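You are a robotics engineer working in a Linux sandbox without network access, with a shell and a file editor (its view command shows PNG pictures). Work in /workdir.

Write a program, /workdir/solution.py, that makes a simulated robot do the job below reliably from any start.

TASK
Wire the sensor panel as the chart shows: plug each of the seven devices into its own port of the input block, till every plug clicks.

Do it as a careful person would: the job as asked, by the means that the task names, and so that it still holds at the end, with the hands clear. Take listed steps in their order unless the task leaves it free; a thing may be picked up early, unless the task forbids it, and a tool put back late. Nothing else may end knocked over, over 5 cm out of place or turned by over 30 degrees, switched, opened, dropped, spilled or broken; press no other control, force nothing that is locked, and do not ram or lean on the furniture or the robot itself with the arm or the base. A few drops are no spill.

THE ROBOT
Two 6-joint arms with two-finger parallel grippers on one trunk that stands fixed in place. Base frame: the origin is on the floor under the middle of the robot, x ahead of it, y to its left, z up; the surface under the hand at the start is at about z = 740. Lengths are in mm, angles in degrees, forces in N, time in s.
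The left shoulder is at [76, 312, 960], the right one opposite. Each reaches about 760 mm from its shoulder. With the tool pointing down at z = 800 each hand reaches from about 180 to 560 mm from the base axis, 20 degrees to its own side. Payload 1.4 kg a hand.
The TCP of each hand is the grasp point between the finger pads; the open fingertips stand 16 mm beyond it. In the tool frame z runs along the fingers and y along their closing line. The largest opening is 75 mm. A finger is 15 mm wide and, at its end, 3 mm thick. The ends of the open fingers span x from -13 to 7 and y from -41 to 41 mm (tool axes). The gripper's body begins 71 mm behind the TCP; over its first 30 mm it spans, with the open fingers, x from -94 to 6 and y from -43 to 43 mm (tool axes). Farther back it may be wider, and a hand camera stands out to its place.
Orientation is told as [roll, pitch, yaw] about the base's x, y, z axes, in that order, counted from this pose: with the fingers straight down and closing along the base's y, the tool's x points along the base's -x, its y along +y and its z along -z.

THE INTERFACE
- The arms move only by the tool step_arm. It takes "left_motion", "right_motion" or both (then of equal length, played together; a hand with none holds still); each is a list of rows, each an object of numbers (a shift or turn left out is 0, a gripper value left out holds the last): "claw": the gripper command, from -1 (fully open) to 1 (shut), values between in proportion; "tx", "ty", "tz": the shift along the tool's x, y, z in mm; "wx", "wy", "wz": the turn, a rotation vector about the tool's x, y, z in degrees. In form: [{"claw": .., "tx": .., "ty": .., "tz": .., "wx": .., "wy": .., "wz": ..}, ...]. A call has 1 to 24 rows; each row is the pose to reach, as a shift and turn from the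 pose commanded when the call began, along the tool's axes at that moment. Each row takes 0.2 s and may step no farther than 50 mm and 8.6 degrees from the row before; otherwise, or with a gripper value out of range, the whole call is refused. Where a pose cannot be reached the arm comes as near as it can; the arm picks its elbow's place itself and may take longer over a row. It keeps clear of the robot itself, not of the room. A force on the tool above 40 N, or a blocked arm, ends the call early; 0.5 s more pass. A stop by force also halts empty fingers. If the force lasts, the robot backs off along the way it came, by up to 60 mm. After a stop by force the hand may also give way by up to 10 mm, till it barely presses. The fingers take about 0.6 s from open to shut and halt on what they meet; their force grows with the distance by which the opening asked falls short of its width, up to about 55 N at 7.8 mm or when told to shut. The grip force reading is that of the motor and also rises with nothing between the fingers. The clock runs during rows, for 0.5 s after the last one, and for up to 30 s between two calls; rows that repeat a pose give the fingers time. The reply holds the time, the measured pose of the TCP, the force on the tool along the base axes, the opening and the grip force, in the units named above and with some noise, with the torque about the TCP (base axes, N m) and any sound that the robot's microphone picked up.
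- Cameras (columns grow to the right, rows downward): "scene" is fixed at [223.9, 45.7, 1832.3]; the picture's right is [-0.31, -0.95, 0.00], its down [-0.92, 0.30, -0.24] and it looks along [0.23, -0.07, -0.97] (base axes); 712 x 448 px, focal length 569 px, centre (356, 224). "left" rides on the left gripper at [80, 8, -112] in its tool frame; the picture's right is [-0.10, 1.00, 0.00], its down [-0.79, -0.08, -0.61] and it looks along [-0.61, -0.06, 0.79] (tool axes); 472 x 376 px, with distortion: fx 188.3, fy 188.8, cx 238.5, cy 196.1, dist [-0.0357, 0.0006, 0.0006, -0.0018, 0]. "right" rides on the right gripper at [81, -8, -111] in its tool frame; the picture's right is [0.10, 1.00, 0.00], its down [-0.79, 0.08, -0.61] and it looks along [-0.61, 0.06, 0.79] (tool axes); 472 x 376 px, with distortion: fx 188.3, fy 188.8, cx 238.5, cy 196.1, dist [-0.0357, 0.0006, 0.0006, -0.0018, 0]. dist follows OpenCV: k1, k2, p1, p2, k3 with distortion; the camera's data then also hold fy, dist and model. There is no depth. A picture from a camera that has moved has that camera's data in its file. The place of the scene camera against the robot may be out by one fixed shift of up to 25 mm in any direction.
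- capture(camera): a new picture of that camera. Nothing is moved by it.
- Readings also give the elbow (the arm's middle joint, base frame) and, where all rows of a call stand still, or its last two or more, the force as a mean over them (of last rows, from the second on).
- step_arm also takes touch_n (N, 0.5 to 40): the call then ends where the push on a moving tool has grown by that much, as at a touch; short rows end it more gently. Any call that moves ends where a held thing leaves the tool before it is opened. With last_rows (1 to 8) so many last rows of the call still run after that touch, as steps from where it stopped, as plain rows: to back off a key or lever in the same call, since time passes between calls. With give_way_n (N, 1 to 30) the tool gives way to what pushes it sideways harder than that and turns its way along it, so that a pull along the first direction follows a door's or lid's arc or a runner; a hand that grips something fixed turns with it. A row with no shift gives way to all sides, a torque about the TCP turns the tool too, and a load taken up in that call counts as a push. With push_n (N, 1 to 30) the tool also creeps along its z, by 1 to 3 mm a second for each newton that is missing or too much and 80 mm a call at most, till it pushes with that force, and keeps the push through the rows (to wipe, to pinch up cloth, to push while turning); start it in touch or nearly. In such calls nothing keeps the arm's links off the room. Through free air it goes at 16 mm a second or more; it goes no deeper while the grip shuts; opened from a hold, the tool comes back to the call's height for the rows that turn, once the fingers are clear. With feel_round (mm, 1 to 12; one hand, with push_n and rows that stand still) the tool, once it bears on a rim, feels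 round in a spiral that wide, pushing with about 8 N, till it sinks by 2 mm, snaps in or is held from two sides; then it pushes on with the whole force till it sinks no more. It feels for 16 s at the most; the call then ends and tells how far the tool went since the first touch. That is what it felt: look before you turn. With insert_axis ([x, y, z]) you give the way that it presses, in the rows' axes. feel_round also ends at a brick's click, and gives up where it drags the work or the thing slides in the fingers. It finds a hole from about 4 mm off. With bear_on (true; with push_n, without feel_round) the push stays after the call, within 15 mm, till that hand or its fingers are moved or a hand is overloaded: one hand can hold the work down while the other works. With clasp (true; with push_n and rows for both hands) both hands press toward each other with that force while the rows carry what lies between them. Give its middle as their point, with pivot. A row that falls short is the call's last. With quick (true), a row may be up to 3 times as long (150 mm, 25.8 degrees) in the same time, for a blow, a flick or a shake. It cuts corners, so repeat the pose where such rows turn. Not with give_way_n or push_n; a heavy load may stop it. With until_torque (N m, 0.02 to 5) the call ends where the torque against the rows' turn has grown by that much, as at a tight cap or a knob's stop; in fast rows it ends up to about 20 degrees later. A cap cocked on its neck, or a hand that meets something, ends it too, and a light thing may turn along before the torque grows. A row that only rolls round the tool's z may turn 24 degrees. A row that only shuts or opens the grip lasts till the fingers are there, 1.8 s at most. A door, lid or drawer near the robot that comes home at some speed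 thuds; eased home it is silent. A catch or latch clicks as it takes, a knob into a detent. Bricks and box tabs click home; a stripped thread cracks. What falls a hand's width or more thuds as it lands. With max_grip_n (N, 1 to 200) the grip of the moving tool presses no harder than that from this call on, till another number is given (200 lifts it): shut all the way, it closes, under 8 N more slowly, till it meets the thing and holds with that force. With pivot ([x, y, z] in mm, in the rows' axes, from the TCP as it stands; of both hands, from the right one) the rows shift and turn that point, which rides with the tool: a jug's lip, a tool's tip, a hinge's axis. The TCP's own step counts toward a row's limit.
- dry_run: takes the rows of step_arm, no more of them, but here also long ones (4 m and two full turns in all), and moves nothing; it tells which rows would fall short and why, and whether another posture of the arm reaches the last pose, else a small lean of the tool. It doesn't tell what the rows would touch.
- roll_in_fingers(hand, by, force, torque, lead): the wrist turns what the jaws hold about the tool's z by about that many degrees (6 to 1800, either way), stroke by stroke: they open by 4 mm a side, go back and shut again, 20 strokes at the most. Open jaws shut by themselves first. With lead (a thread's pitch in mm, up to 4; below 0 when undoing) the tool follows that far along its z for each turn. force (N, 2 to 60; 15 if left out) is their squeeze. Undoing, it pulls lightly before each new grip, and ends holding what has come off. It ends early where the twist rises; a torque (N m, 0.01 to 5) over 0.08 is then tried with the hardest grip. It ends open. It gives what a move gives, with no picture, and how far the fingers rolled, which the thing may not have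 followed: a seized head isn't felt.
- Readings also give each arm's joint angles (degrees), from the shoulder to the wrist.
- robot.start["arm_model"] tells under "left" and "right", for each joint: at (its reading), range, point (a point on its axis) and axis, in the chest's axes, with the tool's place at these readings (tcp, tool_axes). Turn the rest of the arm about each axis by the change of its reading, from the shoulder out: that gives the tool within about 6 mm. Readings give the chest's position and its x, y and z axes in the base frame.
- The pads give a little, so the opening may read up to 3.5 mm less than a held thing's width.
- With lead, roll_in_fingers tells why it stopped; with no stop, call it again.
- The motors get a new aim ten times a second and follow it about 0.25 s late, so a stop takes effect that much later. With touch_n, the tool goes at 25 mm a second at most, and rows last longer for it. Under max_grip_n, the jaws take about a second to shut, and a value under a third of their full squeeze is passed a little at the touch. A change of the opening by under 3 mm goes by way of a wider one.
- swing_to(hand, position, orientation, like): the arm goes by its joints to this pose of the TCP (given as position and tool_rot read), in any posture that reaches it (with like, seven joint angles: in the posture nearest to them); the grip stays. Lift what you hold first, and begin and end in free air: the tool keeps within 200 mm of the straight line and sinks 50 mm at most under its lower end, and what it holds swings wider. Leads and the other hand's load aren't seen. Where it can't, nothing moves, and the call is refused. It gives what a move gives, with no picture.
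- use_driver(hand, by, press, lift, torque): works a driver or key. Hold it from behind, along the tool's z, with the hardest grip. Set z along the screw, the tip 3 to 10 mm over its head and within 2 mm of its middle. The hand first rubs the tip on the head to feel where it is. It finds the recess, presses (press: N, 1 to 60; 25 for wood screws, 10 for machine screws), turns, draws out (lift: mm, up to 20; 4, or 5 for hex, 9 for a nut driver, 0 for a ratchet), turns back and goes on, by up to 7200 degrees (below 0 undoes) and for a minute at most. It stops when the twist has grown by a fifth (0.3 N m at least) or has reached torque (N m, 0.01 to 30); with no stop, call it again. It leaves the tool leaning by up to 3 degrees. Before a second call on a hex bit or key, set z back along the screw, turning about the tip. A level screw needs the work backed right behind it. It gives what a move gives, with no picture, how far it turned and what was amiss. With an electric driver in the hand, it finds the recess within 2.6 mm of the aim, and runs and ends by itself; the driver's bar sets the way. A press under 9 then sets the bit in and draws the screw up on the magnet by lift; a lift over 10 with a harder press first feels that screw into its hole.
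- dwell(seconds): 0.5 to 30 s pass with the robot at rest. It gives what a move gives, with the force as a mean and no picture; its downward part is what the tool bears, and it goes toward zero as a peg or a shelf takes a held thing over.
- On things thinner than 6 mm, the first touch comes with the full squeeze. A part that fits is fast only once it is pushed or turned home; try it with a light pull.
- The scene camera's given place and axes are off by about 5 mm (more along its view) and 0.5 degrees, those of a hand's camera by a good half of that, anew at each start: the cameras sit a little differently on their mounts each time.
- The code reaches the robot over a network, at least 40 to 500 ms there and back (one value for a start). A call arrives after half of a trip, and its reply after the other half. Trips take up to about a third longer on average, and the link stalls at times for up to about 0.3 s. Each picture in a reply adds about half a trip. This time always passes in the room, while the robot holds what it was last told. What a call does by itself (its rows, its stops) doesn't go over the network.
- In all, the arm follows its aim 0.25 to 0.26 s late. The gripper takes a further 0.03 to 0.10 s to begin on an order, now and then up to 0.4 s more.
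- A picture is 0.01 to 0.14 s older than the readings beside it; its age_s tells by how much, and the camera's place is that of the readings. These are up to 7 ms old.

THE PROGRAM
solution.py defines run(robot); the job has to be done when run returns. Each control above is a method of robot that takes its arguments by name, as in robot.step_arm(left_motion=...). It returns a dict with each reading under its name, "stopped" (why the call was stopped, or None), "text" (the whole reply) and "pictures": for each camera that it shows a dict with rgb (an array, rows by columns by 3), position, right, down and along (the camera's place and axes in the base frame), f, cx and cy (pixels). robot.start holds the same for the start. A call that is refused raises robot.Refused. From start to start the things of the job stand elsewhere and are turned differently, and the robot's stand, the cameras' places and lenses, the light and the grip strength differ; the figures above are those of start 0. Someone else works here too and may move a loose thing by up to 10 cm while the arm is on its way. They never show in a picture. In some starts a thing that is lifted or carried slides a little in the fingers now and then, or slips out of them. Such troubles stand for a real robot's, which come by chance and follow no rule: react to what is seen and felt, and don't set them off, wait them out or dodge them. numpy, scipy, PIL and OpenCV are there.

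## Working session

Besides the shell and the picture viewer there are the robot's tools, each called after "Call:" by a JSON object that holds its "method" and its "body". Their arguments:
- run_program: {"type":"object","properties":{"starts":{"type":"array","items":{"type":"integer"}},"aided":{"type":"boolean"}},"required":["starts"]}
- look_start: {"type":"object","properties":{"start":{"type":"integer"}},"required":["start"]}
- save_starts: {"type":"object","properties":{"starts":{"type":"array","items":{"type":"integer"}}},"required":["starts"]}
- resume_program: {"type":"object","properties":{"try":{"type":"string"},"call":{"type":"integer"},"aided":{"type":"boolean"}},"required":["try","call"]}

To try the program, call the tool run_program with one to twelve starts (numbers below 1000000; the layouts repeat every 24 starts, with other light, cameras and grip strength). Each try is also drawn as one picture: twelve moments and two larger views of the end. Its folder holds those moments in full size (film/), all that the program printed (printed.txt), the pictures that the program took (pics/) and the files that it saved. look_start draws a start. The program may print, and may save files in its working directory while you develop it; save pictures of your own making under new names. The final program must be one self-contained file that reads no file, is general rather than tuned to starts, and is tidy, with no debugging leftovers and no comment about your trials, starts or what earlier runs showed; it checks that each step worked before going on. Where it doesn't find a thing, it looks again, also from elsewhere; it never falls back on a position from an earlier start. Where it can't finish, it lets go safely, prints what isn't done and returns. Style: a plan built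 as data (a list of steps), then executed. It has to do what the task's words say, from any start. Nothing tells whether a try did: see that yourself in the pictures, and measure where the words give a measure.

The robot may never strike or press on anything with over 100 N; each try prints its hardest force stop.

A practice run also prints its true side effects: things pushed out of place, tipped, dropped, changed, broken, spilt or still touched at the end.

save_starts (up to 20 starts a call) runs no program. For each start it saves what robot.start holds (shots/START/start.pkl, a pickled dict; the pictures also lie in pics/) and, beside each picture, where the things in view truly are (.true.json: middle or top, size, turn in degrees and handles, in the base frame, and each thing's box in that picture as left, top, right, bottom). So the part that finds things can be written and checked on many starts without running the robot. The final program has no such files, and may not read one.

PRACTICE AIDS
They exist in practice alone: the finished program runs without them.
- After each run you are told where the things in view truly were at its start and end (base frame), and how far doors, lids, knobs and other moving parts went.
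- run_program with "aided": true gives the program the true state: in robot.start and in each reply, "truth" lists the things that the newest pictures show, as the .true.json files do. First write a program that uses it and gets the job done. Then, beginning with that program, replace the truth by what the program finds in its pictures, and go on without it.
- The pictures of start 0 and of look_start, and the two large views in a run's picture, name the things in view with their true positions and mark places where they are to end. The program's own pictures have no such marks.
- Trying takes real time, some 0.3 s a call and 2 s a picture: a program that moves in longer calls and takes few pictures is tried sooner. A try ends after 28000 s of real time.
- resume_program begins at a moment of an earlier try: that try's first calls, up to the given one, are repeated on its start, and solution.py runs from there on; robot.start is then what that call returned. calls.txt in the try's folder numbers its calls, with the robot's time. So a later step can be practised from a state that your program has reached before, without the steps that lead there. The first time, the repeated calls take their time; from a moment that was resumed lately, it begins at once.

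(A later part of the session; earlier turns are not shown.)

Call:
{"method": "run_program", "body": {"starts": [16,15], "aided": true}}

```text
start 16: the program ran to its end; ended at 113 s after 62 calls; force stops 0; side effects: none; picture: runs/017_start16/film.png
truly, at the start (base frame, mm): green lead middle [617.0, 403.0, 743.0]; green plug middle [629.0, 307.0, 748.0], turned -3.0 degrees; green plug middle [587.0, 311.0, 748.0], turned -3.0 degrees; yellow lead middle [492.0, 379.0, 743.0]; yellow plug middle [524.0, 288.0, 748.0], turned 9.0 degrees; yellow plug middle [483.0, 283.0, 748.0], turned 9.0 degrees; yellow lead middle [397.0, 358.0, 743.0]; yellow plug middle [429.0, 267.0, 748.0], turned 9.0 degrees; yellow plug middle [388.0, 262.0, 748.0], turned 9.0 degrees; yellow lead middle [295.0, 350.0, 743.0]; yellow plug middle [327.0, 259.0, 748.0], turned 9.0 degrees; yellow plug middle [285.0, 254.0, 748.0], turned 9.0 degrees; black lead middle [582.0, -289.0, 743.0]; black plug middle [595.0, -193.0, 748.0], turned 7.0 degrees; black plug middle [553.0, -197.0, 748.0], turned 7.0 degrees; yellow lead middle [491.0, -307.0, 743.0]
truly, at the end (base frame, mm): green lead middle [617.0, 403.0, 743.0]; green plug middle [629.0, 307.0, 748.0], turned -3.0 degrees; green plug middle [587.0, 311.0, 748.0], turned -3.0 degrees; yellow lead middle [501.0, 212.0, 780.0]; yellow plug middle [451.0, 163.0, 792.0], turned -164.0 degrees; yellow plug middle [483.0, 348.0, 748.0], turned 14.0 degrees; yellow lead middle [397.0, 358.0, 743.0]; yellow plug middle [429.0, 267.0, 748.0], turned 9.0 degrees; yellow plug middle [388.0, 262.0, 748.0], turned 9.0 degrees; yellow lead middle [295.0, 350.0, 743.0]; yellow plug middle [327.0, 259.0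, 748.0], turned 9.0 degrees; yellow plug middle [285.0, 254.0, 748.0], turned 9.0 degrees; black lead middle [582.0, -289.0, 743.0]; black plug middle [595.0, -193.0, 748.0], turned 7.0 degrees; black plug middle [553.0, -197.0, 748.0], turned 7.0 degrees; yellow lead middle [491.0, -307.0, 743.0]

start 15: the program ran to its end; ended at 107 s after 69 calls; force stops 0; side effects: none; picture: runs/017_start15/film.png
truly, at the start (base frame, mm): green lead middle [616.0, 338.0, 743.0]; green plug middle [603.0, 243.0, 748.0], turned -18.0 degrees; green plug middle [564.0, 257.0, 748.0], turned -18.0 degrees; yellow lead middle [491.0, 327.0, 743.0]; yellow plug middle [512.0, 233.0, 748.0], turned 2.0 degrees; yellow plug middle [470.0, 233.0, 748.0], turned 2.0 degrees; yellow lead middle [407.0, 327.0, 743.0]; yellow plug middle [428.0, 233.0, 748.0], turned 2.0 degrees; yellow plug middle [386.0, 233.0, 748.0], turned 2.0 degrees; yellow lead middle [289.0, 353.0, 743.0]; yellow plug middle [328.0, 265.0, 748.0], turned 13.0 degrees; yellow plug middle [287.0, 257.0, 748.0], turned 13.0 degrees; black lead middle [627.0, -303.0, 743.0]; black plug middle [638.0, -207.0, 748.0], turned 8.0 degrees; black plug middle [596.0, -211.0, 748.0], turned 8.0 degrees; yellow lead middle [491.0, -357.0, 743.0]
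truly, at the end (base frame, mm): green lead middle [616.0, 338.0, 743.0]; green plug middle [603.0, 243.0, 748.0], turned -18.0 degrees; green plug middle [564.0, 257.0, 748.0], turned -18.0 degrees; yellow lead middle [500.0, 156.0, 780.0]; yellow plug middle [451.0, 113.0, 792.0], turned -164.0 degrees; yellow plug middle [476.0, 290.0, 748.0], turned 18.0 degrees; yellow lead middle [404.0, 291.0, 743.0]; yellow plug middle [428.0, 197.0, 748.0], turned 4.0 degrees; yellow plug middle [388.0, 197.0, 748.0], turned 5.0 degrees; yellow lead middle [289.0, 353.0, 743.0]; yellow plug middle [328.0, 265.0, 748.0], turned 13.0 degrees; yellow plug middle [287.0, 257.0, 748.0], turned 13.0 degrees; black lead middle [627.0, -303.0, 743.0]; black plug middle [638.0, -207.0, 748.0], turned 8.0 degrees; black plug middle [596.0, -211.0, 748.0], turned 8.0 degrees; yellow lead middle [491.0, -357.0, 743.0]
```

```bash
cd /workdir && for s in 16 15; do echo == $s; grep -E " X |pressed|lowered|unreach" runs/017_start$s/trace.txt | sed -E 's/^#[0-9]+ t[0-9]+ c[0-9]+ //; s/  +/ /g; s/\[ /[/g' | cut -c1-170; done; python3 - <<'E'
import cv2,glob,numpy as np
fs=sorted(glob.glob('/workdir/runs/017_start16/x_*.png'))
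ims=[cv2.resize(cv2.imread(f)[70:300,100:380],None,fx=1.2,fy=1.2,interpolation=cv2.INTER_CUBIC) for f in fs[2:]]
fs=sorted(glob.glob('/workdir/runs/017_start15/film/*'))
ims=ims[3:]
while len(ims)%5: ims.append(0*ims[0])
cv2.imwrite('/workdir/tmp/a.png',np.vstack([np.hstack(ims[i:i+5]) for i in range(0,len(ims),5)]))
E
```

```text
== 16
X start A [47. 269. 8.] 9 91 mate [6. 265. 8.] 9 91 dist 41.0
X picked A [53. 269. 39.] 8 91 mate [6. 265. 8.] 9 91 dist 56.0
X out A [56. 376. 28.] 7 91 mate [6. 269. 8.] 14 91 dist 120.0
line unreachable
X up A [56. 376. 28.] 7 91 mate [6. 269. 8.] 14 91 dist 120.0
line unreachable
X up A [56. 376. 28.] 7 91 mate [6. 269. 8.] 14 91 dist 120.0
line unreachable
X up A [56. 376. 28.] 7 91 mate [6. 269. 8.] 14 91 dist 120.0
X turned A [-22. 415. 311.] -159 3 mate [-2. 404. 80.] 80 10 dist 232.0
X down A [-20. 415. 244.] -159 2 mate [4. 423. 27.] 94 14 dist 218.0
X lay 0.25 A [-23. 351. 204.] -159 2 mate [11. 410. 23.] 93 37 dist 193.0
X lay 0.5 A [-24. 282. 172.] -159 1 mate [9. 398. 16.] 70 61 dist 197.0
X lay 0.75 A [-29. 215. 130.] -159 1 mate [8. 351. 12.] 43 76 dist 184.0
X lay 1 A [-33. 148. 91.] -159 2 mate [7. 330. 8.] 15 91 dist 204.0
lowered tip [0.5 -0.1 -5.2] axis [0.02 -0. -1. ]
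pressed 18 F [-0.3, -1.5, 10.5] tip [-1.8 -1.6 -12.7] axis [0.02 -0.01 -1. ] True
X plugged A [-30. 146. 52.] -164 1 mate [7. 330. 8.] 14 91 dist 193.0
X rest A [-30. 146. 52.] -164 1 mate [7. 330. 8.] 14 91 dist 193.0
== 15
X start A [46. 249. 8.] 2 91 mate [4. 247. 8.] 2 91 dist 42.0
X picked A [49. 249. 44.] 3 91 mate [5. 226. 8.] 4 91 dist 61.0
X out A [45. 359. 32.] 3 91 mate [4. 296. 8.] 14 91 dist 79.0
line unreachable
X up A [44. 359. 32.] 3 91 mate [4. 297. 8.] 14 91 dist 78.0
line unreachable
X up A [44. 359. 32.] 3 91 mate [4. 297. 8.] 14 91 dist 78.0
line unreachable
X up A [44. 359. 32.] 3 91 mate [4. 297. 8.] 14 91 dist 78.0
X turned A [-22. 398. 310.] -159 3 mate [25. 422. 82.] 74 5 dist 234.0
X down A [-18. 399. 244.] -159 2 mate [2. 401. 26.] 74 19 dist 219.0
X lay 0.25 A [-16. 333. 207.] -159 1 mate [8. 388. 23.] 74 39 dist 194.0
X lay 0.5 A [-16. 264. 170.] -159 1 mate [7. 378. 16.] 62 61 dist 193.0
X lay 0.75 A [-13. 197. 132.] -159 1 mate [7. 340. 13.] 58 68 dist 187.0
X lay 1 A [-13. 130. 93.] -159 1 mate [8. 304. 8.] 18 91 dist 195.0
lowered tip [0.8 0.3 -4.7] axis [0.02 -0. -1. ]
pressed 18 F [-5.0, 1.6, 15.9] tip [-0.1 0.2 -11.9] axis [0.03 -0. -1. ] True
X plugged A [-11. 127. 52.] -164 1 mate [8. 304. 8.] 18 91 dist 183.0
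X rest A [-11. 127. 52.] -164 1 mate [8. 304. 8.] 18 91 dist 183.0
```

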